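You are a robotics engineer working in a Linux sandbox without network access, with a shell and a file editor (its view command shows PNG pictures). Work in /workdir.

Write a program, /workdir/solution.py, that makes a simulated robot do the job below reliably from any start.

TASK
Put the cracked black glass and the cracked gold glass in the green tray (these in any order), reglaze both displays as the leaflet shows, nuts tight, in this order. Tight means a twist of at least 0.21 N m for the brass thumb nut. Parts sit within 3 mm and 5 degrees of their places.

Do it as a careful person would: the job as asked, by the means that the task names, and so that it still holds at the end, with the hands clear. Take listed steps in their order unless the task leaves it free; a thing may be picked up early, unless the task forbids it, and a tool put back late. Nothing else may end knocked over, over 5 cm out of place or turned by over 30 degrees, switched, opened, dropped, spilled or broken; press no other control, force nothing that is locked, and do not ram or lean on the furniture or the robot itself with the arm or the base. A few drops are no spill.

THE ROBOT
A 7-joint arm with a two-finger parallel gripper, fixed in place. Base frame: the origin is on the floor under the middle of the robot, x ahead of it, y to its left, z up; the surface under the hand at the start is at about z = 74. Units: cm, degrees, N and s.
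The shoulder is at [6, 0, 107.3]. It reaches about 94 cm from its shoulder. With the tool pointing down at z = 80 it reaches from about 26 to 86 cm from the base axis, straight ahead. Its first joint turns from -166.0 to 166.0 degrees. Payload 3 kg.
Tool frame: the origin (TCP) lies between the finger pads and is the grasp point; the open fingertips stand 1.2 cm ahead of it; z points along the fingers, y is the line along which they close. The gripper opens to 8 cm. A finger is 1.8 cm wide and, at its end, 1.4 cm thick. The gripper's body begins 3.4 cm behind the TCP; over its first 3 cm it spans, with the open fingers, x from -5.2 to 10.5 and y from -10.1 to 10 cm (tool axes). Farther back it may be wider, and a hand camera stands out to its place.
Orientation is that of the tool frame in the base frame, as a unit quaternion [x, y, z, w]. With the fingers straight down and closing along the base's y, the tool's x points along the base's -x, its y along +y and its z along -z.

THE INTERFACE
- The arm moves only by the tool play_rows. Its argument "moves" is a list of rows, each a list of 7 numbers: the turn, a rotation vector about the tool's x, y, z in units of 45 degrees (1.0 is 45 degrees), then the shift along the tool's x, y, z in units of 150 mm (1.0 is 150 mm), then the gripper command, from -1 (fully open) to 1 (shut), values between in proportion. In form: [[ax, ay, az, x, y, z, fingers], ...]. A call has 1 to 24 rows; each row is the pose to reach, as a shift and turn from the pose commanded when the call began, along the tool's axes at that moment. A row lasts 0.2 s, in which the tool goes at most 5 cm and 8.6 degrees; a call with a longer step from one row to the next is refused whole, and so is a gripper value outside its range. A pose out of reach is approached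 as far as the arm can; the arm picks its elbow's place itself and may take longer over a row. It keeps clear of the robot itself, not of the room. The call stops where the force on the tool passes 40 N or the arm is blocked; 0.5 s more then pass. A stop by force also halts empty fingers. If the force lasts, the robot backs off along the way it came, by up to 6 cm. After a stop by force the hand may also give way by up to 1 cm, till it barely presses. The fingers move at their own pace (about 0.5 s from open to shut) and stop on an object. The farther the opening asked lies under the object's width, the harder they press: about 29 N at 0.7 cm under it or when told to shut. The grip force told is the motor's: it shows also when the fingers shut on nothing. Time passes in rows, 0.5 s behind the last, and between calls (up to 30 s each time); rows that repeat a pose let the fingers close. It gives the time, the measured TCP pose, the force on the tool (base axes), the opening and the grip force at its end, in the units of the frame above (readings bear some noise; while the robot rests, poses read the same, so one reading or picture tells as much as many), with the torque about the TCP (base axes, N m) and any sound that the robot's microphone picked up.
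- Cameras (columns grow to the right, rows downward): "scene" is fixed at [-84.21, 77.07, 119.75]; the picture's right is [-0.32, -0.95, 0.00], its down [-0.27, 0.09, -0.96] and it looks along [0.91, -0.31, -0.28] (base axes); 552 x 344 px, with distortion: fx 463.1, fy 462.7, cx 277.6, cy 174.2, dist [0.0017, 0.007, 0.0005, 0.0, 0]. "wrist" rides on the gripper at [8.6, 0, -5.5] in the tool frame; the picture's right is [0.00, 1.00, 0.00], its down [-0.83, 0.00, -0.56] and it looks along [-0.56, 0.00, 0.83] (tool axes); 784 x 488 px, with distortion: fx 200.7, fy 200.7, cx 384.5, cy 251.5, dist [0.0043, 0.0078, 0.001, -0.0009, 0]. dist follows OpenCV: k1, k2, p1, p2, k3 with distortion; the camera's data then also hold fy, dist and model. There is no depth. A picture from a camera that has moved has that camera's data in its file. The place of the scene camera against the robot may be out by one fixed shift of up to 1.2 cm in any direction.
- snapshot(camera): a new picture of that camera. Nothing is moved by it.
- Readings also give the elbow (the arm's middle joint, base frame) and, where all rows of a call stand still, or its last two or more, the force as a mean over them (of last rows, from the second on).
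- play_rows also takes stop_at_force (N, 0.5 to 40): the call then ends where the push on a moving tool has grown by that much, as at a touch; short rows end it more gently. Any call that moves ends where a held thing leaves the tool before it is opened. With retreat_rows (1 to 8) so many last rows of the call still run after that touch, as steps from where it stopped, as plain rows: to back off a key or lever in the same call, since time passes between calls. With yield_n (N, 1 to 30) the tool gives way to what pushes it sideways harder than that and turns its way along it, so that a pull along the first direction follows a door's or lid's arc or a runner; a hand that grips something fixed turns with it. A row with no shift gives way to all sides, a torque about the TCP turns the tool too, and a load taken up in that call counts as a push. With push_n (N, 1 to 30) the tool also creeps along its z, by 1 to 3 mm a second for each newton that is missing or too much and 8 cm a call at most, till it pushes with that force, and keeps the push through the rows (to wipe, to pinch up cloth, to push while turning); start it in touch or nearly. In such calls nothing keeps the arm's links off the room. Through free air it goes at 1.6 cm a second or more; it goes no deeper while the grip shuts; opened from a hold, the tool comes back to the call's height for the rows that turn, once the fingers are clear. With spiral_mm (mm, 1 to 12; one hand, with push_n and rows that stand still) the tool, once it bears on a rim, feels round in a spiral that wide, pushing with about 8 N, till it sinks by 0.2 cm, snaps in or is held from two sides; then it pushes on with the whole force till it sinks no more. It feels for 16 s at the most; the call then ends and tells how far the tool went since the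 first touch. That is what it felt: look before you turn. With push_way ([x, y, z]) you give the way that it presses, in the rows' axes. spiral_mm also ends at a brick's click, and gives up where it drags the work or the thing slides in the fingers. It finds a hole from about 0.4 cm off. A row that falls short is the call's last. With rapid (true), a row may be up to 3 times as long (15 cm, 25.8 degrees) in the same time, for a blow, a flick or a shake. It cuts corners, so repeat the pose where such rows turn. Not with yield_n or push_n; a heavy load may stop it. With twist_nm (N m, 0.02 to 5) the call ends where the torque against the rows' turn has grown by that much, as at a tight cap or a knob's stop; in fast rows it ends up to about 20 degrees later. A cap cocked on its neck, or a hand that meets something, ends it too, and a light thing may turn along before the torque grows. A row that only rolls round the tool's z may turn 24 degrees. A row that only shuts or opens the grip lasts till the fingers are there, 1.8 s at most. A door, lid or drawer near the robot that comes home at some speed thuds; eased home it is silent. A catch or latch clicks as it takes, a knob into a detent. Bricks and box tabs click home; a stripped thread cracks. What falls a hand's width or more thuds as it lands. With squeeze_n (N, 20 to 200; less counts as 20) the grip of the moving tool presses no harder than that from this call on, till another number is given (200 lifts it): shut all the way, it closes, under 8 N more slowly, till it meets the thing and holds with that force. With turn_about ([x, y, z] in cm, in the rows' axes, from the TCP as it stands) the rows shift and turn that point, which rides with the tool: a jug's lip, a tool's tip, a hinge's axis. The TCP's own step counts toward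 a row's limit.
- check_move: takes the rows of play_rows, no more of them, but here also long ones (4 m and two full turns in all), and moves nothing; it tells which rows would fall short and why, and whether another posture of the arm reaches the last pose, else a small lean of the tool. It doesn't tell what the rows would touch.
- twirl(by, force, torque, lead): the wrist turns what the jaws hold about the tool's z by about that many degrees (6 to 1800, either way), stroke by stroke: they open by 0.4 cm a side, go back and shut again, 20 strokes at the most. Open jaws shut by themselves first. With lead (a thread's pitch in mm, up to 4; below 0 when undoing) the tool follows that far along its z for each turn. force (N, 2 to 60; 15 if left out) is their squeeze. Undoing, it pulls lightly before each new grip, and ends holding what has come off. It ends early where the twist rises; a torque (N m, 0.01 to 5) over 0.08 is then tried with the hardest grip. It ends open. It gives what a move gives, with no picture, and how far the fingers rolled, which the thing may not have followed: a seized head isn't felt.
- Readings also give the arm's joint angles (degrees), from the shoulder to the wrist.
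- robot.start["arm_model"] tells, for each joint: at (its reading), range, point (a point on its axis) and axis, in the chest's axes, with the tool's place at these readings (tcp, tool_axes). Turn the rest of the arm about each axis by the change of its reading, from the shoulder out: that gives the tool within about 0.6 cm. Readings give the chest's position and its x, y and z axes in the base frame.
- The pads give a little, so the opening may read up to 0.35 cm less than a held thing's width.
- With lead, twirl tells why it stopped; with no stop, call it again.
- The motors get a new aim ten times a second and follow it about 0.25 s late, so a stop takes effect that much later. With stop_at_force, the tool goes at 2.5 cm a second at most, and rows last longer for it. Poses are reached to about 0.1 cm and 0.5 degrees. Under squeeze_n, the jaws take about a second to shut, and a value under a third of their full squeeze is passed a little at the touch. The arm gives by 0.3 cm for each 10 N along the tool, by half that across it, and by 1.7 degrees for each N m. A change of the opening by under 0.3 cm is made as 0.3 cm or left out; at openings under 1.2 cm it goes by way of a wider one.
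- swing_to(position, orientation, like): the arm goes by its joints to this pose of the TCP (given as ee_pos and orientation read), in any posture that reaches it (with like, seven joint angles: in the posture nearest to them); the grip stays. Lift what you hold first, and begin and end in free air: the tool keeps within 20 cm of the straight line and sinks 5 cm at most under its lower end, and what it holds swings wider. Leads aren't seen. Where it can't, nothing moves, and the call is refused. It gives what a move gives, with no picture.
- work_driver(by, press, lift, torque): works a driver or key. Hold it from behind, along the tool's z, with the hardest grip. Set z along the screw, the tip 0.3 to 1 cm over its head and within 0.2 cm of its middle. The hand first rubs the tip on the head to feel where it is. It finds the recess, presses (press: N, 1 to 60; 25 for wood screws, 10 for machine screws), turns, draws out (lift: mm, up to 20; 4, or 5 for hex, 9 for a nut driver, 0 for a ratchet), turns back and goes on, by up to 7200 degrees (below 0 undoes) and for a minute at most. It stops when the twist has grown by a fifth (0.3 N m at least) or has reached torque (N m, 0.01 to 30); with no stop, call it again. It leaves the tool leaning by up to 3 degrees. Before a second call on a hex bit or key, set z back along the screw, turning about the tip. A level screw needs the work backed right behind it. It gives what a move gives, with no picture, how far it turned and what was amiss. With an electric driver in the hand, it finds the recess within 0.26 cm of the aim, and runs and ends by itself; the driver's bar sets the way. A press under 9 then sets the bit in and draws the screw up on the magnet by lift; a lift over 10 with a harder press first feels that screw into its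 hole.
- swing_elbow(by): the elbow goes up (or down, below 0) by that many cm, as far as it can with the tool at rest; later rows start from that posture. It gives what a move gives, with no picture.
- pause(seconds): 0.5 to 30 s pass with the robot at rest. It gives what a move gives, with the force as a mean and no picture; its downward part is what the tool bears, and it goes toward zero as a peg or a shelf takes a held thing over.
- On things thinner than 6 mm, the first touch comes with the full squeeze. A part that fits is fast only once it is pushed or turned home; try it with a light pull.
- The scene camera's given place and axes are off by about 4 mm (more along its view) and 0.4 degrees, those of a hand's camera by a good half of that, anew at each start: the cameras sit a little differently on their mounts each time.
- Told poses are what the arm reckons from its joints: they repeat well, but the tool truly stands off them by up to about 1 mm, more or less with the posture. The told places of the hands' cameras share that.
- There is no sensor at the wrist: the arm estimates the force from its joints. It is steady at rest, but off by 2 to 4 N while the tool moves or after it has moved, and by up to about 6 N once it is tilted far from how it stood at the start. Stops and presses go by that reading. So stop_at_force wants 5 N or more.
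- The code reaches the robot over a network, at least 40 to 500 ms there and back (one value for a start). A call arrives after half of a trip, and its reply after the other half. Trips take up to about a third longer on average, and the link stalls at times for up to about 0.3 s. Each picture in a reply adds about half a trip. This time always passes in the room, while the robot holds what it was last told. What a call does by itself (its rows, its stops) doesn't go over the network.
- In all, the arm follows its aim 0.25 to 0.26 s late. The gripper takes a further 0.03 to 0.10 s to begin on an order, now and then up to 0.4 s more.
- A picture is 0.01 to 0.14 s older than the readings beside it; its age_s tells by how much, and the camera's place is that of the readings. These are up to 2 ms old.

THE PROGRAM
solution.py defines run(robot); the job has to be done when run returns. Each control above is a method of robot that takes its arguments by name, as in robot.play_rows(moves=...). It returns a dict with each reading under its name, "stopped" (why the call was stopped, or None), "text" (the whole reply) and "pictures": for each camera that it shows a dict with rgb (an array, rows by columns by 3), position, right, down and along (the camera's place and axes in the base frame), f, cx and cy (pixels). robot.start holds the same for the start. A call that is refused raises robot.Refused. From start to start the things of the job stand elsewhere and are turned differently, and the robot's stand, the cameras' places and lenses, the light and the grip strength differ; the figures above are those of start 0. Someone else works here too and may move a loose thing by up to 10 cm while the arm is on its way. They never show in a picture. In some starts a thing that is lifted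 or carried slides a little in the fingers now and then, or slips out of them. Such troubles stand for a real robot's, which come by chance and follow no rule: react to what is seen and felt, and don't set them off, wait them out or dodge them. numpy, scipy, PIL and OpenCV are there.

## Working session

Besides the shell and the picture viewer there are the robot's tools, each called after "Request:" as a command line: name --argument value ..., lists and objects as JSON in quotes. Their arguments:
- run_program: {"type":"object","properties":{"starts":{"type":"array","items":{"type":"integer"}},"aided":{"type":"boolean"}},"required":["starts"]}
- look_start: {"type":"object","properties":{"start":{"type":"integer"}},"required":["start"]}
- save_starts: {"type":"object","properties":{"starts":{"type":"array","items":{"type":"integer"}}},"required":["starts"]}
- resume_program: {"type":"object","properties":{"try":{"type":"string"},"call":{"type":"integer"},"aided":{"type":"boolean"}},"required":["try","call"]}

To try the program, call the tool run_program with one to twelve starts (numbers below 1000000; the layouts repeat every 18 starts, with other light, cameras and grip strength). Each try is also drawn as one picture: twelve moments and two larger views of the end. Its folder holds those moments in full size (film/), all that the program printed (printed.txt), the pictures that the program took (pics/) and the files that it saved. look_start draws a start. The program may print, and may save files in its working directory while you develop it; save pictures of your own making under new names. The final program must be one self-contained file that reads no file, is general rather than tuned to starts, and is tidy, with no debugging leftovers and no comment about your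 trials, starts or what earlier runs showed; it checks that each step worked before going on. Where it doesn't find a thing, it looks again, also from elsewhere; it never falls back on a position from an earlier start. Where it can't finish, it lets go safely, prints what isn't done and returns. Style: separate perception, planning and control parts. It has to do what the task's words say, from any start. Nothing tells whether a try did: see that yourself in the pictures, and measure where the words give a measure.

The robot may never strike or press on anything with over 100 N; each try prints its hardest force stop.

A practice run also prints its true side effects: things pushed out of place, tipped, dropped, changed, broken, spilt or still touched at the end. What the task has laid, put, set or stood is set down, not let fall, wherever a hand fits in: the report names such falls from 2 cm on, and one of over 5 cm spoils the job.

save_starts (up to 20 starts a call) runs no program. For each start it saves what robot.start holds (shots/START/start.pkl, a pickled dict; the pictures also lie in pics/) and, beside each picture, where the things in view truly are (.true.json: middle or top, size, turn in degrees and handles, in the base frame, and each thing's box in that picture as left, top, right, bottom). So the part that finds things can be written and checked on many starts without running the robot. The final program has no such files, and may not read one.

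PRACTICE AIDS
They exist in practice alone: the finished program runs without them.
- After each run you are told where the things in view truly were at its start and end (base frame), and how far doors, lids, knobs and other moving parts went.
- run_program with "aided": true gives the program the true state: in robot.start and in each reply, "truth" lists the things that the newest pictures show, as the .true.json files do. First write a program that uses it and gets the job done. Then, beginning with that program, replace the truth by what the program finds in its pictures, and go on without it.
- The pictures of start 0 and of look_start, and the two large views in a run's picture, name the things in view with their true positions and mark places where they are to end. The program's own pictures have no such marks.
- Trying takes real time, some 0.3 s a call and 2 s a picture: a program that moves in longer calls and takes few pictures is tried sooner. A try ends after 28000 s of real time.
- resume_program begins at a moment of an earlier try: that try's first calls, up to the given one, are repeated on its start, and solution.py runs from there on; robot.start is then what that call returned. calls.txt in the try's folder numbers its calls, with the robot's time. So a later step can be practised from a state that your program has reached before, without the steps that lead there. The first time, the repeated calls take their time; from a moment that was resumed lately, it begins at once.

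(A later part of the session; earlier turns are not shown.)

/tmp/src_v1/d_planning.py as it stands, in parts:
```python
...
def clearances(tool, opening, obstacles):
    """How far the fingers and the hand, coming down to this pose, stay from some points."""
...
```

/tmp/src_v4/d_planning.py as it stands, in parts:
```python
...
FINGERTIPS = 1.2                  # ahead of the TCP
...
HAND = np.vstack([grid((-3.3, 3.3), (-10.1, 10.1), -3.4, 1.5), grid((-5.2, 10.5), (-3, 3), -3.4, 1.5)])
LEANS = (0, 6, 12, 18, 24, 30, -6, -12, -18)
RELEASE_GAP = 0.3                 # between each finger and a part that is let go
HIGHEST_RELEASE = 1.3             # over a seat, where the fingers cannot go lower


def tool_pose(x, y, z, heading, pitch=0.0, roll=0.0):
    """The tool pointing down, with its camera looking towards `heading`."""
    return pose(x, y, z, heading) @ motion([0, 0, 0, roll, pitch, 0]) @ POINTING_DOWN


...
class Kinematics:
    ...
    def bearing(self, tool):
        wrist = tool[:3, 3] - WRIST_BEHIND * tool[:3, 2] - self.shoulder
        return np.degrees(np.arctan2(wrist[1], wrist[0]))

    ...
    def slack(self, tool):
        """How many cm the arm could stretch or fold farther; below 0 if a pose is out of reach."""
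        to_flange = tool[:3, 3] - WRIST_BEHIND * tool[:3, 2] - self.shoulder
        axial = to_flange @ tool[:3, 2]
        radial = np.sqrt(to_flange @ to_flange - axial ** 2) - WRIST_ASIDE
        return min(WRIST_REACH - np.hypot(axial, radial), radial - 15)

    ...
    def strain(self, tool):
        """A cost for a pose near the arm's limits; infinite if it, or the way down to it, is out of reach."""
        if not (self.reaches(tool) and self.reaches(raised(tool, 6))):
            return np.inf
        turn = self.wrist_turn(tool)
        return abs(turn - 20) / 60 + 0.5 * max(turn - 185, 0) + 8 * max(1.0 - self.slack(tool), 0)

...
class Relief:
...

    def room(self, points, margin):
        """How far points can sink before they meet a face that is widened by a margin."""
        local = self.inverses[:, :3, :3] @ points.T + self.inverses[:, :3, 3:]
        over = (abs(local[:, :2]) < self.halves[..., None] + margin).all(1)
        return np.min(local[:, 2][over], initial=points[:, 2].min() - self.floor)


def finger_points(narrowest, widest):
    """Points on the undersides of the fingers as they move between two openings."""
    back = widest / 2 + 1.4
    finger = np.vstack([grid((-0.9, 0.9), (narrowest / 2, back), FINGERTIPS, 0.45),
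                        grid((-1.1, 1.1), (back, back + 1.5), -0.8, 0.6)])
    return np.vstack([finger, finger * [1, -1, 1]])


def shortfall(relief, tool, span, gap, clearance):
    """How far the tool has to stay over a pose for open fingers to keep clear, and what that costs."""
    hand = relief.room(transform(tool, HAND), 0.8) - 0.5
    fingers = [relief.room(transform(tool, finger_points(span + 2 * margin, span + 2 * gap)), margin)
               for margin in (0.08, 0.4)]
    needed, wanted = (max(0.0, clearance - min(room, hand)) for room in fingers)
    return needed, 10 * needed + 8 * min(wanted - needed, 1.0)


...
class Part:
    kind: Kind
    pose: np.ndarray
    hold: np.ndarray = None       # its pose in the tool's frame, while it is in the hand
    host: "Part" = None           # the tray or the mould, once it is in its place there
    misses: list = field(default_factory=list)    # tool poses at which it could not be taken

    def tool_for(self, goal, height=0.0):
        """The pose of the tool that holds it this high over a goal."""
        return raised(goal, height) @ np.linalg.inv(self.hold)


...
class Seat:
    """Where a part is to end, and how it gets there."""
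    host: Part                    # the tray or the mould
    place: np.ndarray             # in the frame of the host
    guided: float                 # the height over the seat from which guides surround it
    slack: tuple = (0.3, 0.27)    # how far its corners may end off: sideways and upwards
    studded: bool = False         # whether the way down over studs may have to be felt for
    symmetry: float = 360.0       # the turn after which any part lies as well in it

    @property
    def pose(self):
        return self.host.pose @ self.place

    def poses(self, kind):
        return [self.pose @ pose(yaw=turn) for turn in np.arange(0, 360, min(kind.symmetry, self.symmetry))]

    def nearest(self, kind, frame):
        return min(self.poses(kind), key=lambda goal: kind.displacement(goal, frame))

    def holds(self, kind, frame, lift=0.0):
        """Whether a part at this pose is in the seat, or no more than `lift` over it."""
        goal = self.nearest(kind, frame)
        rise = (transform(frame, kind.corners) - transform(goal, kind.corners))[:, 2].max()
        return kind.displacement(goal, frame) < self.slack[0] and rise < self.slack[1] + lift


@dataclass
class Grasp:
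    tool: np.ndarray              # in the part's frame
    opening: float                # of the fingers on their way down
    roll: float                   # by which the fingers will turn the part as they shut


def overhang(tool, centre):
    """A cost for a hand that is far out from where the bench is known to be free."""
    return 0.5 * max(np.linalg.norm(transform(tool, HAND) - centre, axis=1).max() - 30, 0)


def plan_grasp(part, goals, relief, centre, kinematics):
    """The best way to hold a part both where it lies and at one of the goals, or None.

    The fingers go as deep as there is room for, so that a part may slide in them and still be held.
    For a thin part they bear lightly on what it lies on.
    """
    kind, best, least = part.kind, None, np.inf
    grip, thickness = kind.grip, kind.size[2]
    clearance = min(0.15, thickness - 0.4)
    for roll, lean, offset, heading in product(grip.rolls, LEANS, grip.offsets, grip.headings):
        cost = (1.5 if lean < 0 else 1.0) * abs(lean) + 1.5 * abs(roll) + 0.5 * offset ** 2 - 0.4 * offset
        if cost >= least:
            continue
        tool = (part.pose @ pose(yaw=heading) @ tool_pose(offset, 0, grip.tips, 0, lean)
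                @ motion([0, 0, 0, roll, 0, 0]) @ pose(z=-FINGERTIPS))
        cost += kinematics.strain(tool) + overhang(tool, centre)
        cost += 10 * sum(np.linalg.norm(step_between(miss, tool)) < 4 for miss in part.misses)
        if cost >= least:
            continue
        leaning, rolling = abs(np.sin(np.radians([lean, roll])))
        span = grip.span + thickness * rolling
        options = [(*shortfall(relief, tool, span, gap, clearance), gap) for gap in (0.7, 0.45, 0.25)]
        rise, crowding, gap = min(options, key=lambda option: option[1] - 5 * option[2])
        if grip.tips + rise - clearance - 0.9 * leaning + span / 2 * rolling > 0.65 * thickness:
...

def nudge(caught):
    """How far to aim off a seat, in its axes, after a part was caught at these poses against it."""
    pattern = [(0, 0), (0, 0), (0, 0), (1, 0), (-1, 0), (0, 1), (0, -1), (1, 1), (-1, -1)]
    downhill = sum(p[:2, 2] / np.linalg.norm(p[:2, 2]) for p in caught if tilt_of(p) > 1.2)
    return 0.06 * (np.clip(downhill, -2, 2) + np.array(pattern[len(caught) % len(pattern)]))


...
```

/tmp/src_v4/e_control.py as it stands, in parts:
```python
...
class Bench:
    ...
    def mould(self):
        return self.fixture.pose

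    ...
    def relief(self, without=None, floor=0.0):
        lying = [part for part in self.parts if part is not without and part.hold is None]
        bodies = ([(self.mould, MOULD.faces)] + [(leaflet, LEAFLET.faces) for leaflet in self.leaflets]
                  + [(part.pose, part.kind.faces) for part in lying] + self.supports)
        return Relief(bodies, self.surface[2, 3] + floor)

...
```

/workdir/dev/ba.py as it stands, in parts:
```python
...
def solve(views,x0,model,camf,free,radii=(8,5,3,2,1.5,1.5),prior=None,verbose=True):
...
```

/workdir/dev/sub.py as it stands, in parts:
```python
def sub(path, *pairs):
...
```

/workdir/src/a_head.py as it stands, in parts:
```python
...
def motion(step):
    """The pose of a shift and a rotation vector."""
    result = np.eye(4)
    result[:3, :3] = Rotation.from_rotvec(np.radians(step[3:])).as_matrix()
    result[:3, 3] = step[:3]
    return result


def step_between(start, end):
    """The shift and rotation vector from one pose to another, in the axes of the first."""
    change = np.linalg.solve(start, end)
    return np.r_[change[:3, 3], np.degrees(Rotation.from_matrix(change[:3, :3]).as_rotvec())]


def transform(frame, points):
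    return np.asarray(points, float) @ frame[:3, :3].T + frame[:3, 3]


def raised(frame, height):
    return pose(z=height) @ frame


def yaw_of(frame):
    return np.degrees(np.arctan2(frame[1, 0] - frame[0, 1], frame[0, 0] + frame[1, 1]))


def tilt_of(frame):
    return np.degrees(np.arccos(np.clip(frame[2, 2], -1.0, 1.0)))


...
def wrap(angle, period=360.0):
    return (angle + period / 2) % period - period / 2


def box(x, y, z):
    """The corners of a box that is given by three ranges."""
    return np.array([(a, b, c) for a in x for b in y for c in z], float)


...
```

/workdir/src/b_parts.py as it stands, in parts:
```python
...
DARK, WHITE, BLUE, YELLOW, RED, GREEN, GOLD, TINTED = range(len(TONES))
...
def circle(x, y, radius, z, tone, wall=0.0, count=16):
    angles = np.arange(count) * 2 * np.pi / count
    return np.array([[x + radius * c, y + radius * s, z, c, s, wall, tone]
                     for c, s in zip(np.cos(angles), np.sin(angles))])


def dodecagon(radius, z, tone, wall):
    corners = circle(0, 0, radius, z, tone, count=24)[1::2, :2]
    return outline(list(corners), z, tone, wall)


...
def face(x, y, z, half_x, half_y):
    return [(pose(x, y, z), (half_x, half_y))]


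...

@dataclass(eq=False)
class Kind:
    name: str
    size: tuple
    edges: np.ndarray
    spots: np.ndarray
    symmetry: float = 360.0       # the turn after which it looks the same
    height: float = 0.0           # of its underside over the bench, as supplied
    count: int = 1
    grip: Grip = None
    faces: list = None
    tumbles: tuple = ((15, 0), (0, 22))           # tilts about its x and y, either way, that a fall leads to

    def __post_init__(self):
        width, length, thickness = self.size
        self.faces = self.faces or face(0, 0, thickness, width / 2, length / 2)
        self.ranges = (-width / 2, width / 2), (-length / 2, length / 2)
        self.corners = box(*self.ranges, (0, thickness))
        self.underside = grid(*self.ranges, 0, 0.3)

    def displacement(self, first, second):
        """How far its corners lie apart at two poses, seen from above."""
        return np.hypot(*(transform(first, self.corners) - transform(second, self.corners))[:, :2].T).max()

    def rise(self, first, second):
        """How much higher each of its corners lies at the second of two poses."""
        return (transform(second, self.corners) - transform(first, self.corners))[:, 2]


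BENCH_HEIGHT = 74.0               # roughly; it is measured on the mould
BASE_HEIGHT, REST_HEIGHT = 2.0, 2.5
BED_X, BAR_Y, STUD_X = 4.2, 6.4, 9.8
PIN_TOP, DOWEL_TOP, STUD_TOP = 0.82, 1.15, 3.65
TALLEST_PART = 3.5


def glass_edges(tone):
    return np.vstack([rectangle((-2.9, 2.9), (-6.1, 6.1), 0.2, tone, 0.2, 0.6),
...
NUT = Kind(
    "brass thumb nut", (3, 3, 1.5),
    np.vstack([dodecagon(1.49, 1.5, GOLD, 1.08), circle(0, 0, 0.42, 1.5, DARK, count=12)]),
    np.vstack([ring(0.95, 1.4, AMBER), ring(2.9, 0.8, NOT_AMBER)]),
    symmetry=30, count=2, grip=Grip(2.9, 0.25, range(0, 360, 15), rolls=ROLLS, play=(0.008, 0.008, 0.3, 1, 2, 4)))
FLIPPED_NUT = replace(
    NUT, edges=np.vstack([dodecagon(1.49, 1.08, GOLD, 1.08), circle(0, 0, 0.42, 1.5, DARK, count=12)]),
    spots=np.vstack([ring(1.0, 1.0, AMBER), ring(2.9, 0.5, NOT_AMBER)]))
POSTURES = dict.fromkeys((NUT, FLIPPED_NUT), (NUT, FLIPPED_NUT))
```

```bash
cd /workdir; ls runs | tail -30 | tr '\n' ' '; grep -n -A45 "^new white glass" runs/031_start311/trace.txt | cut -c1-150 | head -75
```

```text
029_start119 029_start121 029_start122 029_start123 029_start124 030_start200 030_start201 030_start202 030_start203 030_start204 030_start205 030_start206 030_start207 030_start208 030_start209 031_start300 031_start301 031_start302 031_start303 031_start304 031_start305 031_start306 031_start307 031_start308 031_start309 031_start310 031_start311 032_start304 033_start304 034_start304 66:new white glass at (20.24 -6.39 0.46 y-15.5 t-0.0,-0.1) t=367.7 #206
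67-  #209 refresh      (20.27 -6.43 0.48 y-15.4 t0.1,0.0) m0.95 moved 0.05/0.1 err[0.01 0.09]
68-  grasp h90 [ 0.    2.   -0.75] lean 0 open 7.2
69-  #216 refresh      (20.26 -6.42 0.46 y-15.5 t0.1,0.0) m0.90 moved 0.04/0.1 err[0.  0.1]
70-  #221 measure_hold (4.24 -0.08 3.44 y0.4 t0.1,0.1) m0.88 moved 0.01/0.0 err[-0.06  0.1 ] hold[2.02 0.   0.47]
71-  #224 measure_hold (4.19 0.05 1.76 y0.4 t0.1,0.1) m0.95 moved 0.01/0.1 err[-0.01  0.13] hold[2.02 0.   0.48]
72-  #229 STOP lower<_lower<place: in row 4: the force on the tool changed by as much as was aske F=[1.0, 0.6, 0.7] w=5.7
73-  #230 measure_hold (4.21 0.10 1.37 y0.6 t0.7,0.0) m0.97 moved 0.02/0.5 err[-0.05  0.05] hold[2.02 0.   0.49]
74-  #233 measure_hold (4.19 -0.02 1.72 y0.7 t0.3,-0.0) m0.96 moved 0.00/0.2 err[-0.05  0.08] hold[2.02 0.   0.49]
75-  #238 STOP lower<_lower<place: in row 4: the force on the tool changed by as much as was aske F=[0.0, 0.8, 0.2] w=5.7
76-  #239 measure_hold (4.28 0.12 1.32 y0.6 t1.6,0.2) m0.97 moved 0.03/1.2 err[-0.09  0.12] hold[2.01 0.   0.53]
77-  #242 measure_hold (4.21 -0.02 1.72 y0.6 t0.2,0.0) m0.96 moved 0.01/0.1 err[-0.04  0.06] hold[2.02 0.   0.53]
78-  #248 measure_hold (4.20 -0.08 1.11 y0.3 t-3.0,0.1) m0.97 moved 0.10/2.4 err[-0.09  0.03] hold[ 2.01 -0.    0.43]
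79-  #251 measure_hold (4.35 -0.08 1.79 y0.2 t-0.1,0.1) m0.94 moved 0.00/0.1 err[-0.08  0.12] hold[ 2.02 -0.    0.43]
80-  #256 STOP lower<_lower<place: in row 3: the force on the tool changed by as much as was aske F=[1.2, 1.0, 0.3] w=5.7
81-  #257 measure_hold (4.29 0.01 1.42 y0.2 t0.3,0.1) m0.97 moved 0.01/0.4 err[-0.06  0.13] hold[ 2.01 -0.01  0.44]
82-  #260 measure_hold (4.15 0.01 1.77 y0.2 t0.2,0.3) m0.97 moved 0.01/0.2 err[-0.06  0.02] hold[ 2.01 -0.01  0.44]
83-  #265 STOP lower<_lower<place: in row 4: the force on the tool changed by as much as was aske F=[0.7, 0.7, 1.2] w=5.7
84-  #266 measure_hold (4.13 0.01 1.46 y0.4 t-0.0,0.1) m0.96 moved 0.01/0.3 err[-0.08  0.04] hold[ 2.01 -0.    0.43]
85-  #269 measure_hold (4.21 0.04 1.71 y0.4 t-0.1,0.1) m0.96 moved 0.00/0.1 err[-0.1   0.11] hold[ 2.01 -0.01  0.43]
86-  #274 STOP lower<_lower<place: in row 4: the force on the tool changed by as much as was aske F=[0.1, 0.8, -0.9] w=5.7
87-  #275 measure_hold (4.20 0.16 1.29 y0.4 t1.7,-0.1) m0.87 moved 0.03/1.0 err[-0.03  0.1 ] hold[ 2.01 -0.    0.46]
88-  #278 measure_hold (4.23 -0.12 1.74 y0.4 t0.2,-0.0) m0.91 moved 0.00/0.1 err[0.   0.07] hold[ 2.02 -0.    0.46]
89-  #283 STOP lower<_lower<place: in row 3: the force on the tool changed by as much as was aske F=[1.2, 1.5, -0.1] w=5.7
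90-  #284 measure_hold (4.13 -0.12 1.45 y0.4 t-0.1,-0.2) m0.91 moved 0.01/0.1 err[-0.07  0.05] hold[ 2.02 -0.    0.45]
91-  #287 measure_hold (4.33 -0.01 1.80 y0.4 t-0.0,0.5) m0.94 moved 0.01/0.1 err[-0.05  0.09] hold[ 2.02 -0.    0.46]
92-  #293 measure_hold (4.28 0.04 1.19 y0.4 t2.6,0.3) m0.97 moved 0.04/1.8 err[-0.05  0.05] hold[ 2.02 -0.01  0.5 ]
93-  #296 measure_hold (4.06 -0.15 1.87 y0.1 t-0.0,-0.1) m0.95 moved 0.01/0.2 err[-0.04  0.08] hold[ 2.02 -0.    0.5 ]
94-  #301 STOP lower<_lower<place: in row 4: the force on the tool changed by as much as was aske F=[0.1, 0.9, 3.7] w=5.7
95-  #302 measure_hold (4.19 -0.21 1.45 y0.4 t-0.1,0.3) m0.97 moved 0.01/0.2 err[0.01 0.04] hold[ 2.02 -0.01  0.49]
96-  put_back holding=True
97-  LOOK_FOR new white glass #308
98-   found (20.26 -6.45 0.45 y-15.1 t0.0,-0.0)
99-  locate bonding mould
100-  #316 locate       (0.00 0.00 -0.05 y-0.0 t-0.0,-0.0) m0.71 moved 0.05/0.0 err[-0.    0.15]
101-   same
102-  #319 refresh      (20.25 -6.46 0.47 y-15.2 t0.1,-0.0) m0.94 moved 0.04/0.1 err[-0.02  0.08]
103-  grasp h90 [ 0.    2.   -0.75] lean 0 open 7.2
104-  #326 refresh      (20.25 -6.46 0.44 y-15.3 t0.0,0.0) m0.90 moved 0.06/0.0 err[-0.03  0.08]
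105-  #329 STOP travel<go_to<carry: in row 5: the held thing left the tool; the commanded pose is  F=[0.3, 0.2, 0.7] w=5.0
106-  put_back holding=False
107-  LOOK_FOR new white glass #329
108-   found (20.44 -6.49 0.47 y-14.5 t0.0,0.0)
109-  locate bonding mould
110-  #337 locate       (0.02 -0.02 -0.05 y-0.0 t0.1,0.0) m0.70 moved 0.06/0.1 err[-0.01  0.12]
111-   same
--
129:new white glass at (29.11 -8.85 0.50 y-15.5 t-0.0,0.1) t=647.0 #385
130-  #388 refresh      (29.12 -8.88 0.45 y-15.4 t0.0,0.0) m0.93 moved 0.06/0.1 err[-0.05  0.1 ]
131-  grasp h90 [-0.    2.   -0.75] lean 0 open 7.2
132-  #395 refresh      (29.13 -8.89 0.46 y-15.3 t0.0,-0.0) m0.87 moved 0.05/0.1 err[-0.05  0.09]
133-  #400 measure_hold (-4.19 -0.05 3.47 y0.2 t0.0,0.0) m0.83 moved 0.03/0.2 err[-0.11  0.07] hold[ 1.97 -0.01  0.46]
134-  #403 measure_hold (-4.26 0.07 1.71 y0.2 t-0.0,0.1) m0.97 moved 0.01/0.2 err[-0.08  0.11] hold[ 1.96 -0.01  0.46]
135-  #408 STOP lower<_lower<place: in row 4: the force on the tool changed by as much as was aske F=[1.5, 0.9, 0.9] w=5.7
136-  #409 measure_hold (-4.26 0.13 1.34 y0.0 t1.5,0.1) m0.97 moved 0.03/1.1 err[-0.03  0.05] hold[ 1.96 -0.01  0.49]
137-  #412 measure_hold (-4.14 -0.06 1.73 y0.2 t-0.1,-0.1) m0.97 moved 0.01/0.0 err[-0.08  0.03] hold[ 1.96 -0.01  0.49]
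138-  #417 STOP lower<_lower<place: in row 4: the force on the tool changed by as much as was aske F=[0.7, 0.4, 0.9] w=5.7
139-  #418 measure_hold (-4.28 0.01 1.33 y0.4 t0.9,0.2) m0.97 moved 0.02/0.8 err[-0.03  0.07] hold[ 1.96 -0.    0.5 ]
140-  #421 measure_hold (-4.15 -0.02 1.78 y0.4 t0.2,0.5) m0.96 moved 0.00/0.1 err[-0.07  0.06] hold[ 1.96 -0.01  0.5 ]
141-  #427 measure_hold (-4.15 0.01 1.21 y0.1 t-2.5,-0.0) m0.93 moved 0.09/2.1 err[-0.04  0.08] hold[ 1.96 -0.01  0.41]
142-  #430 measure_hold (-4.18 0.03 1.76 y0.6 t-0.1,0.2) m0.97 moved 0.00/0.1 err[-0.05  0.02] hold[ 1.96 -0.01  0.42]
143-  #436 measure_hold (-4.08 0.04 1.21 y0.3 t-2.3,-0.7) m0.92 moved 0.07/1.8 err[-0.07  0.05] hold[ 1.96 -0.01  0.34]
144-  #439 measure_hold (-4.30 0.06 1.76 y0.3 t-0.1,0.1) m0.97 moved 0.00/0.2 err[-0.02  0.13] hold[ 1.96 -0.01  0.35]
145-  #444 STOP lower<_lower<place: in row 4: the force on the tool changed by as much as was aske F=[1.7, 0.8, 2.1] w=5.7
146-  #445 measure_hold (-4.37 0.22 1.48 y0.3 t0.0,-0.6) m0.99 moved 0.01/0.2 err[-0.05  0.09] hold[ 1.96 -0.    0.34]
147-  #448 measure_hold (-4.24 0.13 1.81 y0.3 t-0.3,0.2) m0.98 moved 0.01/0.4 err[-0.03  0.03] hold[ 1.96 -0.01  0.34]
148-  #453 STOP lower<_lower<place: in row 4: the force on the tool changed by as much as was aske F=[1.3, 1.9, 1.0] w=5.7
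149-  #454 measure_hold (-4.30 0.20 1.44 y0.2 t-0.0,0.0) m0.98 moved 0.02/0.2 err[-0.12  0.13] hold[ 1.96 -0.01  0.33]
150-  #457 measure_hold (-4.21 -0.03 1.76 y0.2 t-0.1,0.1) m0.99 moved 0.00/0.1 err[-0.11  0.1 ] hold[ 1.96 -0.01  0.33]
151-  #462 STOP lower<_lower<place: in row 4: the force on the tool changed by as much as was aske F=[1.5, 1.1, -0.3] w=5.7
152-  #463 measure_hold (-4.23 0.09 1.33 y0.1 t1.4,0.4) m0.90 moved 0.02/0.9 err[-0.04  0.1 ] hold[ 1.95 -0.01  0.34]
153-  #466 measure_hold (-4.20 0.09 1.71 y0.1 t0.1,0.1) m0.95 moved 0.01/0.1 err[-0.02  0.08] hold[ 1.97 -0.01  0.35]
154-  #471 STOP lower<_lower<place: in row 5: the force on the tool changed by as much as was aske F=[0.1, 1.8, 1.1] w=5.7
155-  #472 measure_hold (-4.18 0.21 1.24 y0.0 t2.1,0.1) m0.99 moved 0.04/1.7 err[-0.02  0.05] hold[ 1.95 -0.01  0.39]
156-  #475 measure_hold (-4.27 -0.10 1.78 y0.0 t0.2,0.1) m0.98 moved 0.01/0.0 err[-0.1   0.09] hold[ 1.96 -0.01  0.39]
```

```bash
cd /workdir; python3 dev/st.py 031 029 | cut -c1-330; ls /tmp/*.py | tr '\n' ' '; grep -l push_n /tmp/*.py
```

```text
029_start108 guiba:g[DROP]F thunu:g..s. thunu:[short][short] real 1295s c
029_start109 whigl:g..s..s..s...F prepa:gL12...F thunu:g..s. thunu:g..s.[short][short] real 1411s c
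029_start111 blagl:(+0.2) whigl:g[DROP]F real 279s cp
029_start113 whigl:g..s... thunu:g..s@. thunu:g..s@..s@..s@..s@..s@..s@..s@..s@..s@.PsFg..s@..s@..s@..s@..s@..s@..s@..s@..s@.PFg..s@..s@..s@..s@..s@..s@..s@..s@..s@.PsFNFg..s@..s@..s@..s@..s@.(-0.2).s@..@..s@.(+0.6)..F real 2581s c
029_start114 prepa:gL6... thunu:g..s. thunu:gL18...[short][short][short][short][short][short][short][short][short] real 1344s c
029_start115 guiba:gL4... whigl:g..s. prepl:g..s@. thunu:[short][short] real 1320s c
029_start117 thunu:g..s. thunu:g..s.[short][short] real 1214s c
029_start119 golgl:gL6... guiba:gL4... whigl:g..s....s..s... whigl:.s....s... thunu:g..s. thunu:[short][short][short] real 1297s c
029_start121 guiba:gL13... prepl:g..s@. thunu:g..s@. thunu:g..s@.[short][short][short][short][short][short][short][short][short][short][short]s[short][short][short]s[short][short][short][short][short][short][short][short][short][short][short][short] real 1942s c
029_start122 guiba:g[DROP]F whigl:g..s... thunu:g..s. thunu:g..s@.[short][DROP] real 1132s c
029_start123 whigl:g..s..s..s... prepa:gL18... prepl:NFgL12... thunu:g..s. thunu:g..s. real 1289s c
029_start124 guiba:g[DROP]FNFgFgF real 303s cp
031_start300 guiba:gL4... whigl:g..s..s..s....s..s..s..... prepa:.. prepa:gL6... thunu:gF real 1774s c
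031_start301 blagl:g..PF.. bardi:.. guiba:gL13sF real 427s cp
031_start302 prepa:Fg... prepl:g..s@. thunu:g..s. real 1796s c
031_start303 prepa:gL18... real 1657s c
031_start304 bardi:.. guiba:gL4... whigl:g[DROP]F real 374s cp
031_start305 bardi:.. guiba:. whigl:g..s... prepa:gL6...F prepa:Fg...Fg... thunu:NF real 1846s c
031_start306 whigl:g..s..s..... prepl:g..s@. real 1643s c
031_start307 guiba:. prepa:gL12... thunu:g..s@. real 1699s c
031_start308 bardi:g..s... prepl:g..s@. thunu:g[DROP]FF thunu:s real 1884s c
031_start309 bardi:g[DROP]F real 279s cp
031_start310  real 1555s c
031_start311 blagl:. whigl:g..s..s....s..s..s..s....s.PFg[DROP]Fg[DROP]F whigl:g..s..s......s..s..s..s..s.PF prepl:g[DROP]F real 2251s c
/tmp/body.py /tmp/d1.py /tmp/e1.py /tmp/e2.py /tmp/mv.py /tmp/n1.py /tmp/n2.py /tmp/p1.py /tmp/run.py /tmp/side.py /tmp/t.py /tmp/tab.py /tmp/v.py /tmp/v1.py /tmp/v2.py /tmp/v3.py /tmp/v4.py /tmp/v5.py /tmp/body.py
/tmp/e1.py
/tmp/e2.py
```

```bash
cd /workdir; cat /tmp/e1.py | head -30; grep -n -B2 -A22 "^orange press pad" runs/031_start305/trace.txt | cut -c1-140 | head -60
```

```text
def body(job):
    arm, b = job.arm, job.bench; M = b.mould
    P = M @ pose(14.86, -7.54, -1.06, -17.9) @ motion([0, 0, 0, .4, -20.9, 0]); part = Part(NEW_GLASS, P); b.parts.append(part)
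    top = transform(P, (0, 0, .2)); arm.set_opening(2.0)
    T = tool_pose(*top[:2], top[2] + 1.2 + .35, yaw_of(P) + 0)
    b.go_to(raised(T, 1)); b.look(); tell(NEW_GLASS.name, P)
    print('lower', arm.lower(raised(T, -1), 5), _rel(arm.tool @ POINTING_DOWN), arm.reading['wrist_force'])
    t = arm.tool; d = M[:3, :3] @ np.array([3.5, 6.5, 0])
    print('drag', arm.play([pose(*d * k / 24) @ t for k in range(1, 25)], push_n=6), _rel(arm.tool @ POINTING_DOWN), arm.reading['wrist_force'], arm.reading['t'])
    arm.lift(4); pic = b.look(); tell(NEW_GLASS.name, P)
    s = detect(NEW_GLASS, [pic], b.surface @ pose(17.5, -2), (4, 4), (0,), SUPPLIED)[0]; P = s.pose; print(_rel(P), s.merit); P = at_height(levelled(P), M[2, 3] - 2)
    for force, press, off in ((5, 0, 0), (10, 0, 0), (5, 0, 2), (5, 5, 0), (5, 0, -3.5)):
        arm.set_opening(7.0); T = P @ tool_pose(0, off, 1.2, 90); b.go_to(raised(T, 2)); arm.settle(raised(T, .6))
        print('lower', bool(arm.lower(raised(T, -.6), force)), _rel(arm.tool @ POINTING_DOWN), arm.reading['wrist_force'])
        if press: arm.play([arm.tool] * 5, push_n=press)
        arm.set_opening(5.0); print('shut', arm.opening, _rel(arm.tool @ POINTING_DOWN), arm.reading['wrist_force'])
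        print(arm.lift(1.5), arm.opening); b.look(); tell(NEW_GLASS.name, P)
        t = arm.tool; print(arm.move(pose(*M[:3, :3] @ [0, -3, 0]) @ t, t), arm.opening); b.look(); tell(NEW_GLASS.name, P)
        arm.lower(T, 5); arm.set_opening(7); arm.lift(3); P = at_height(levelled(fit(NEW_GLASS, P, [b.look()], SUPPLIED, WIDELY).pose), M[2, 3] - 2)
85-  #273 measure_hold (-4.19 0.02 0.86 y0.5 t0.3,0.1) m0.90 moved 0.01/0.1 err[ 0.05 -0.01] hold[2.02 0.02 0.44]
86-  #276 check        (-4.21 0.07 0.76 y0.4 t0.3,0.1) m0.97 moved 0.06/0.1 err[-0.03  0.05]
87:orange press pad at (-38.74 13.66 0.43 y13.1 t-0.1,-0.1) t=422.7 #276
88-  #280 refresh      (-38.75 13.53 0.38 y13.3 t0.0,-0.0) m1.00 moved 0.17/0.2 err[-0.04 -0.02]
89-  grasp h-90 [ 0.  -3.7 -0.5] lean 6 open 7.0
90-  #287 refresh      (-38.74 13.52 0.37 y13.2 t0.0,-0.0) m1.00 moved 0.13/0.0 err[-0.04 -0.03]
91-  #293 measure_hold (4.20 0.03 3.48 y-179.3 t0.2,-0.4) m1.00 moved 0.01/0.3 err[-0.02 -0.03] hold[3.74 0.01 1.06]
92-  #296 measure_hold (4.21 0.00 1.97 y-179.6 t-0.2,0.1) m1.00 moved 0.01/0.2 err[-0.02  0.04] hold[3.75 0.01 1.05]
93-  #302 measure_hold (4.21 0.03 1.75 y-179.7 t-0.1,-0.4) m1.00 moved 0.01/0.1 err[-0.   -0.03] hold[3.75 0.01 1.04]
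94-  #305 check        (4.06 0.06 1.16 y-178.8 t-0.7,-3.6) m0.99 moved 0.23/3.4 err[ 0.01 -0.01]
95-  #307 check        (4.06 0.05 1.15 y-178.8 t-0.8,-4.2) m1.00 moved 0.23/4.0 err[ 0.01 -0.02]
96-  put_back holding=False
97-  LOOK_FOR orange press pad #307
98-   found (4.07 0.11 1.16 y1.2 t0.6,4.6)
99-  locate bonding mould
100-  #315 locate       (-0.00 -0.01 -0.03 y-0.0 t-0.1,0.0) m0.73 moved 0.04/0.1 err[-0.02  0.01]
101-   same
102-  #317 refresh      (4.03 0.07 1.15 y1.2 t0.4,4.4) m1.00 moved 0.06/0.2 err[-0.    0.02]
103-  grasp h90 [-0.04  2.01  0.02] lean 0 open 7.0
104-  #324 refresh      (4.04 0.10 1.16 y1.2 t0.3,3.8) m0.90 moved 0.04/0.6 err[0.03 0.03]
105-  #328 measure_hold (4.13 -0.04 3.44 y-0.4 t-0.4,-0.9) m1.00 moved 0.04/1.4 err[-0.01 -0.03] hold[2.02 0.03 1.29]
106-  #331 measure_hold (4.23 0.09 1.71 y0.6 t0.3,-0.5) m1.00 moved 0.01/0.3 err[ 0.05 -0.01] hold[2.01 0.03 1.29]
107-  #337 measure_hold (4.15 -0.02 1.04 y0.1 t0.1,0.1) m1.00 moved 0.02/0.2 err[0.01 0.07] hold[2.   0.03 1.28]
108-  #340 check        (4.15 -0.03 0.95 y0.1 t0.5,-0.1) m1.00 moved 0.03/0.4 err[0.01 0.06]
109:orange press pad at (-39.96 -11.90 0.45 y171.9 t0.0,0.1) t=515.0 #340
110-  #343 refresh      (-39.98 -11.90 0.38 y171.9 t0.0,-0.0) m1.00 moved 0.12/0.1 err[ 0.01 -0.03]
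111-  grasp h-90 [ 0.  -2.  -0.5] lean 0 open 7.0
112-  #350 refresh      (-39.98 -11.90 0.36 y171.9 t-0.0,-0.0) m1.00 moved 0.14/0.0 err[ 0.01 -0.02]
113-  #355 measure_hold (-4.23 0.00 3.42 y-179.2 t-0.2,-0.8) m1.00 moved 0.02/0.5 err[0.01 0.01] hold[ 1.96 -0.01  0.73]
114-  #358 measure_hold (-4.23 -0.03 1.85 y-179.3 t0.2,-0.3) m1.00 moved 0.01/0.1 err[-0.02 -0.01] hold[ 1.95 -0.01  0.73]
115-  #364 measure_hold (-4.17 0.00 1.60 y-179.7 t-0.1,-0.1) m1.00 moved 0.01/0.2 err[0.05 0.07] hold[ 1.95 -0.01  0.72]
116-  #367 check        (-4.13 -0.01 1.13 y-179.9 t-0.5,4.2) m1.00 moved 0.16/4.3 err[0.06 0.03]
117-  #369 check        (-4.14 -0.01 1.14 y-179.9 t-0.4,4.8) m0.89 moved 0.17/4.9 err[0.06 0.04]
118-  put_back holding=False
119-  LOOK_FOR orange press pad #369
120-   found (-4.15 0.01 1.22 y0.1 t-0.1,-4.6)
121-  locate bonding mould
122-  #377 locate       (-0.11 -0.02 -0.05 y0.3 t-0.0,-0.0) m0.71 moved 0.12/0.3 err[ 0.01 -0.02]
123-   shifted [-0.11 -0.02  0.31]
124-  #380 refresh      (-4.05 0.02 1.16 y-0.2 t0.3,-4.2) m1.00 moved 0.07/0.5 err[0.04 0.05]
125-  grasp h90 [ 0.04  2.   -0.02] lean 0 open 7.0
126-  #387 refresh      (-4.04 0.05 1.15 y-0.2 t0.2,-4.6) m0.93 moved 0.04/0.4 err[0.07 0.07]
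127-  #391 measure_hold (-4.20 -0.01 3.50 y0.9 t0.2,1.0) m1.00 moved 0.06/1.1 err[0.01 0.03] hold[ 2.06 -0.01  1.22]
128-  #394 measure_hold (-4.16 -0.03 1.66 y0.4 t0.1,0.1) m1.00 moved 0.01/0.2 err[ 0.03 -0.01] hold[ 2.05 -0.02  1.21]
129-  #400 measure_hold (-4.28 0.06 1.32 y0.4 t0.7,0.2) m1.00 moved 0.01/0.3 err[0.   0.04] hold[ 2.05 -0.01  1.22]
130-  #403 check        (-4.28 0.07 1.16 y0.6 t0.7,4.0) m1.00 moved 0.18/3.8 err[0.01 0.05]
131-  #405 check        (-4.29 0.08 1.15 y0.6 t0.7,4.0) m1.00 moved 0.17/3.8 err[0.01 0.06]
```

```bash
cd /workdir; cat > /tmp/ed1.py <<'E'
exec(open('/workdir/dev/sub.py').read())
sub('src/b_parts.py',
('''    tumbles: tuple = ((15, 0), (0, 22))           # tilts about its x and y, either way, that a fall leads to
''','''    tumbles: tuple = ((15, 0), (0, 22))           # tilts about its x and y, either way, that a fall leads to
    upright: bool = True
'''),
('''        return (transform(second, self.corners) - transform(first, self.corners))[:, 2]
''','''        return (transform(second, self.corners) - transform(first, self.corners))[:, 2]

    def body(self, frame):
        """A pose and the faces that a hand meets from above, also where the part has tumbled over."""
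        if tilt_of(frame) < ON_EDGE:
            return frame, self.faces
        corners = transform(frame, self.corners)
        middle, sides, turn = cv2.minAreaRect(corners[:, :2].astype(np.float32))
        return pose(*middle, corners[:, 2].max(), turn), face(0, 0, 0, sides[0] / 2, sides[1] / 2)
'''),
('''TALLEST_PART = 3.5
''','''TALLEST_PART = 3.5
ON_EDGE = 60.0                    # the tilt from which a part stands on its edge
NUT_WHEEL, NUT_BOSS = 1.08, 0.42  # heights of a nut's twelve-sided wheel and of the boss under it
'''),
('dodecagon(1.49, 1.5, GOLD, 1.08)','dodecagon(1.49, 1.5, GOLD, NUT_WHEEL)'),
('''    NUT, edges=np.vstack([dodecagon(1.49, 1.08, GOLD, 1.08), circle(0, 0, 0.42, 1.5, DARK, count=12)]),
''','''    NUT, upright=False,
    edges=np.vstack([dodecagon(1.49, NUT_WHEEL, GOLD, NUT_WHEEL), circle(0, 0, 0.42, 1.5, DARK, count=12)]),
'''))
sub('src/d_planning.py',
('''HIGHEST_RELEASE = 1.3             # over a seat, where the fingers cannot go lower
''','''HIGHEST_RELEASE = 1.3             # over a seat, where the fingers cannot go lower
LONGEST_DRAG = 12
FREE_BENCH = (-45, -20), (38, 30)                 # its corners in the mould's frame
QUARTER_TURN = (-25, 62)          # the leans of the tool between which a nut is turned on a pedestal
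'''),
(('''    def room(self, points, margin):''','''def finger_points('''),
'''    def clearances(self, points, margin=0.0):
        """How far each point can sink before it meets a face that is widened by a margin."""
        local = self.inverses[:, :3, :3] @ points.T + self.inverses[:, :3, 3:]
        over = (abs(local[:, :2]) < self.halves[..., None] + margin).all(1)
        return np.minimum(np.where(over, local[:, 2], np.inf).min(0), points[:, 2] - self.floor)

    def room(self, points, margin=0.0):
        return self.clearances(points, margin).min(initial=np.inf)

    def bed(self, kind, frame):
        """The pose in which a part comes to rest on what lies under it."""
        room = self.clearances(transform(frame, kind.underside))
        under = room > -0.35
        if not under.any() or tilt_of(frame) > ON_EDGE:
            return frame
        plane = np.c_[np.ones(under.sum()), kind.underside[under, :2]]
        sink, along_x, along_y = linprog([-1, 0, 0], plane, room[under], bounds=[(-9, 9), (-1, 1), (-1, 1)]).x
        return raised(frame, -sink) @ motion([0, 0, 0, *np.degrees([-along_y, along_x]), 0])

    def slide(self, kind, frame, way):
        """The poses of a part, cm by cm, as it is dragged one way till it meets something."""
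        for _ in range(LONGEST_DRAG):
            points = transform(frame, kind.underside)
            points = points[self.clearances(points) > -0.15]
            if any(self.room(points + [*share * way, 0]) < -0.15 for share in (0.25, 0.5, 0.75, 1)):
                return
            frame = self.bed(kind, pose(*way) @ frame)
            yield frame


'''),
(('''def shortfall(relief''','''@dataclass(eq=False)
class Part'''),''),
('''    studded: bool = False         # whether the way down over studs may have to be felt for
''','''    studded: bool = False         # whether the way down over studs may have to be felt for
    walled: bool = False          # whether a part can be led in along a wall
'''),
(('''        goal = self.nearest(kind, frame)
        rise =''','''def nudge('''),
'''        goal = self.nearest(kind, frame)
        rise = kind.rise(goal, frame)
        return (kind.upright and kind.displacement(goal, frame) < self.slack[0]
                and -0.6 < rise.min() and rise.max() < self.slack[1] + lift)


@dataclass
class Grasp:
    tool: np.ndarray              # in the part's frame
    opening: float                # of the fingers on their way down
    roll: float                   # by which the fingers will turn the part as they shut
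    cost: float


@dataclass
class Stroke:
    """The fingertips bear on a part and move sideways, to bring it where it can be taken."""
    tool: np.ndarray              # as they touch it
    opening: float
    shift: np.ndarray


class Planner:
    """Chooses how the hand goes about a part, given what lies round it."""

    def __init__(self, relief, mould, kinematics):
        self.relief, self.mould, self.kinematics = relief, mould, kinematics

    def awkwardness(self, tool):
        """A cost for a hand that is near the arm's limits, or far out from where the bench is known to be free."""
        overhang = np.linalg.norm(transform(tool, HAND) - self.mould[:3, 3], axis=1).max() - 30
        return self.kinematics.strain(tool) + 0.5 * max(overhang, 0)

    def shortfall(self, tool, span, gap, clearance):
        """How far the tool has to stay over a pose for open fingers to keep clear, and what that costs."""
        hand = self.relief.room(transform(tool, HAND), 0.8) - 0.5
        fingers = [self.relief.room(transform(tool, finger_points(span + 2 * margin, span + 2 * gap)), margin)
                   for margin in (0.08, 0.4)]
        needed, wanted = (max(0.0, clearance - min(room, hand)) for room in fingers)
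        return needed, 10 * needed + 8 * min(wanted - needed, 1.0)

    def release(self, kind, tool):
        """How far over a pose the tool lets go, and what that costs."""
        height, cost = self.shortfall(tool, kind.grip.span, RELEASE_GAP, 0.1)
        return height, cost + self.kinematics.strain(tool) if height < HIGHEST_RELEASE else np.inf

    def goal(self, part, goals):
        """Of equally good poses for a part in the hand, the one that the arm suits best, or None."""
        costs = [self.release(part.kind, part.tool_for(goal))[1] for goal in goals]
        return goals[np.argmin(costs)] if np.isfinite(min(costs)) else None

    def grasp(self, part, goals, least=np.inf):
        """The best way, under a cost of `least`, to hold a part both where it lies and at a goal; or None.

        The fingers go as deep as there is room for, so that a part may slide in them and still be held.
        For a thin part they bear lightly on what it lies on.
        """
        kind, best = part.kind, None
        grip, thickness = kind.grip, kind.size[2]
        clearance = min(0.15, thickness - 0.4)
        for roll, lean, offset, heading in product(grip.rolls, LEANS, grip.offsets, grip.headings):
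            cost = (1.5 if lean < 0 else 1.0) * abs(lean) + 1.5 * abs(roll) + 0.5 * offset ** 2 - 0.4 * offset
            if cost >= least:
                continue
            tool = (part.pose @ pose(yaw=heading) @ tool_pose(offset, 0, grip.tips, 0, lean)
                    @ motion([0, 0, 0, roll, 0, 0]) @ pose(z=-FINGERTIPS))
            cost += self.awkwardness(tool)
            cost += 10 * sum(np.linalg.norm(step_between(miss, tool)) < 4 for miss in part.misses)
            if cost >= least:
                continue
            leaning, rolling = abs(np.sin(np.radians([lean, roll])))
            span = grip.span + thickness * rolling
            options = [(*self.shortfall(tool, span, gap, clearance), gap) for gap in (0.7, 0.45, 0.25)]
            rise, crowding, gap = min(options, key=lambda option: option[1] - 5 * option[2])
            if grip.tips + rise - clearance - 0.9 * leaning + span / 2 * rolling > 0.65 * thickness:
                continue
            cost += crowding + 5 * (0.7 - gap)
            held = np.linalg.solve(part.pose, raised(tool, rise))
            squared = held @ motion([0, 0, 0, -roll, 0, 0])
            for goal in goals:
                total = cost + self.release(kind, goal @ squared)[1] if cost < least else np.inf
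                if total < least:
                    best, least = Grasp(held, span + 2 * gap, roll, total), total
        return best

    def drag(self, part, goals):
        """The stroke that drags a part to where it lies flat and is easy to take, or None."""
        kind, best, least = part.kind, None, 90.0
        for way in map(unit, np.arange(0, 360, 22.5)):
            bias = 12 * sum(way @ tried > 0.8 for tried in part.drags) - 20 * way @ part.pose[:2, 2]
            frames, costs = [part.pose], [np.inf]
            for frame in self.relief.slide(kind, part.pose, way):
                frames.append(frame)
                outlay = bias + 1.5 * len(frames)
                if outlay >= least or not self.on_free_bench(frame):
                    break
                grasp = tilt_of(frame) < 3 and self.grasp(Part(kind, frame), goals, least - outlay)
                costs.append(grasp.cost if grasp else np.inf)
                if outlay + max(costs[-3:]) < least:
                    stroke = self.stroke(kind, frames)
                    if stroke is None:
                        break
                    best, least = stroke, outlay + max(costs[-3:])
        return best

    def on_free_bench(self, frame):
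        place = np.linalg.solve(self.mould, frame)[:2, 3]
        return (place > FREE_BENCH[0]).all() and (place < FREE_BENCH[1]).all()

    def stroke(self, kind, frames):
        """How the hand follows the top of a part through some poses without meeting anything, or None."""
        opening, slope = kind.grip.span / 2 - 0.7, frames[0][:2, 2]
        tops = [transform(frame, (0, 0, kind.size[2])) for frame in frames]
        ways = [[tool_pose(x, y, z + FINGERTIPS, heading) for x, y, z in tops] for heading in range(0, 360, 15)]
        costs = [max(map(self.awkwardness, (tools[0], tools[-1]))) + 20 * abs(slope @ tools[0][:2, 1])
                 + sum(self.shortfall(tool, opening, 0, 0)[1] for tool in tools) if self.clear(tools, opening)
                 else np.inf for tools in ways]
        tools = ways[np.argmin(costs)]
        shift = tops[-1][:2] - tops[0][:2]
        return Stroke(raised(tools[0], np.linalg.norm(slope)), opening, shift) if np.isfinite(min(costs)) else None

    def clear(self, tools, opening):
        return all(self.shortfall(tool, opening, 0, 0)[0] == 0 for tool in tools)

    def topple(self, part):
        """The stroke that tips a long part off its edge by bearing on the rim of its top, or None."""
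        top, _ = part.kind.body(part.pose)
        across = part.pose[:2, 2] / np.linalg.norm(part.pose[:2, 2])
        best, least = None, np.inf
        for way, heading in product((across, -across), range(0, 360, 90)):
            first = tool_pose(*top[:2, 3], top[2, 3] + FINGERTIPS, np.degrees(np.arctan2(*way[::-1])) + heading)
            first = pose(*(1.3 if heading % 180 else 0.8) * way) @ first
            tools = [pose(*share * 2.5 * way, -share) @ first for share in (0, 0.5, 1)]
            landing = transform(pose(*2 * way, 0.5) @ part.pose, part.kind.corners)
            cost = (self.awkwardness(first) + 12 * sum(way @ tried > 0.8 for tried in part.drags)
                    + 20 * (self.relief.room(landing) < 0) + heading % 180 / 30)
            if cost < least and self.clear(tools, 0):
                best, least = Stroke(first, 0.0, 2.5 * way), cost
        return best

    def turning_place(self, pedestals):
        """The pose, on one of some pedestals, at which the hand can best lean far over; or None."""
        def cost(place):
            tools = [leaning_tool(place, lean, height) for lean in QUARTER_TURN for height in (0.5, 3)]
            wrist = transform(tools[2], box((-7, 7), (-7, 7), (-10, -18, -28)))
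            outwards = abs(wrap(yaw_of(place) - self.kinematics.bearing(tools[0])))
            if (outwards > 115 or not all(map(self.kinematics.reaches, tools)) or self.relief.room(wrist) < 0
                    or any(self.shortfall(tool, NUT.grip.span, 0.5, 0)[0] > 0 for tool in tools)):
                return np.inf
            return self.awkwardness(tools[0]) + abs(outwards - 80) / 20

        best = min((p @ pose(yaw=yaw) for p in pedestals for yaw in range(0, 360, 15)), key=cost, default=None)
        return best if best is not None and np.isfinite(cost(best)) else None


def leaning_tool(place, lean, height):
    """The tool with its fingertips this high over a place, leaning towards the place's heading."""
    return place @ tool_pose(0, 0, height, 0, lean) @ pose(z=-FINGERTIPS - 0.05)


def slanted_way(kind, goal, rim, end):
    """Poses that dip one end of a flat part into its pocket, push it to the wall and level the part."""
    pivot = pose(0, end * kind.size[1] / 2)
    return [goal @ pose(0, end * y, rim + z) @ pivot @ motion([0, 0, 0, -end * slant, 0, 0]) @ np.linalg.inv(pivot)
            for y, z, slant in ((-0.2, 0.3, 3), (-0.2, -0.3, 3), (0.13, -0.3, 3), (0.13, -0.3, 0))]


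'''),
('''    misses: list = field(default_factory=list)    # tool poses at which it could not be taken
''','''    misses: list = field(default_factory=list)    # tool poses at which it could not be taken
    drags: list = field(default_factory=list)     # directions in which it has been dragged
'''))
E
python3 /tmp/ed1.py; sed -n '/^def nudge/,$p' src/d_planning.py
```

```text
def nudge(caught):
    """How far to aim off a seat, in its axes, after a part was caught at these poses against it."""
    pattern = [(0, 0), (0, 0), (0, 0), (1, 0), (-1, 0), (0, 1), (0, -1), (1, 1), (-1, -1)]
    downhill = sum(p[:2, 2] / np.linalg.norm(p[:2, 2]) for p in caught if tilt_of(p) > 1.2)
    return 0.06 * (np.clip(downhill, -2, 2) + np.array(pattern[len(caught) % len(pattern)]))


def pocket(near_bar, far_bar, x, z):
    """The middle of the pocket between two guide bars that face each other."""
    near, far = transform(near_bar, (x, 0.2, 0)), transform(far_bar, (-x, 0.2, 0))
    along = far - near
    return pose(*(near + far)[:2] / 2, z, np.degrees(np.arctan2(-along[0], along[1])))
```

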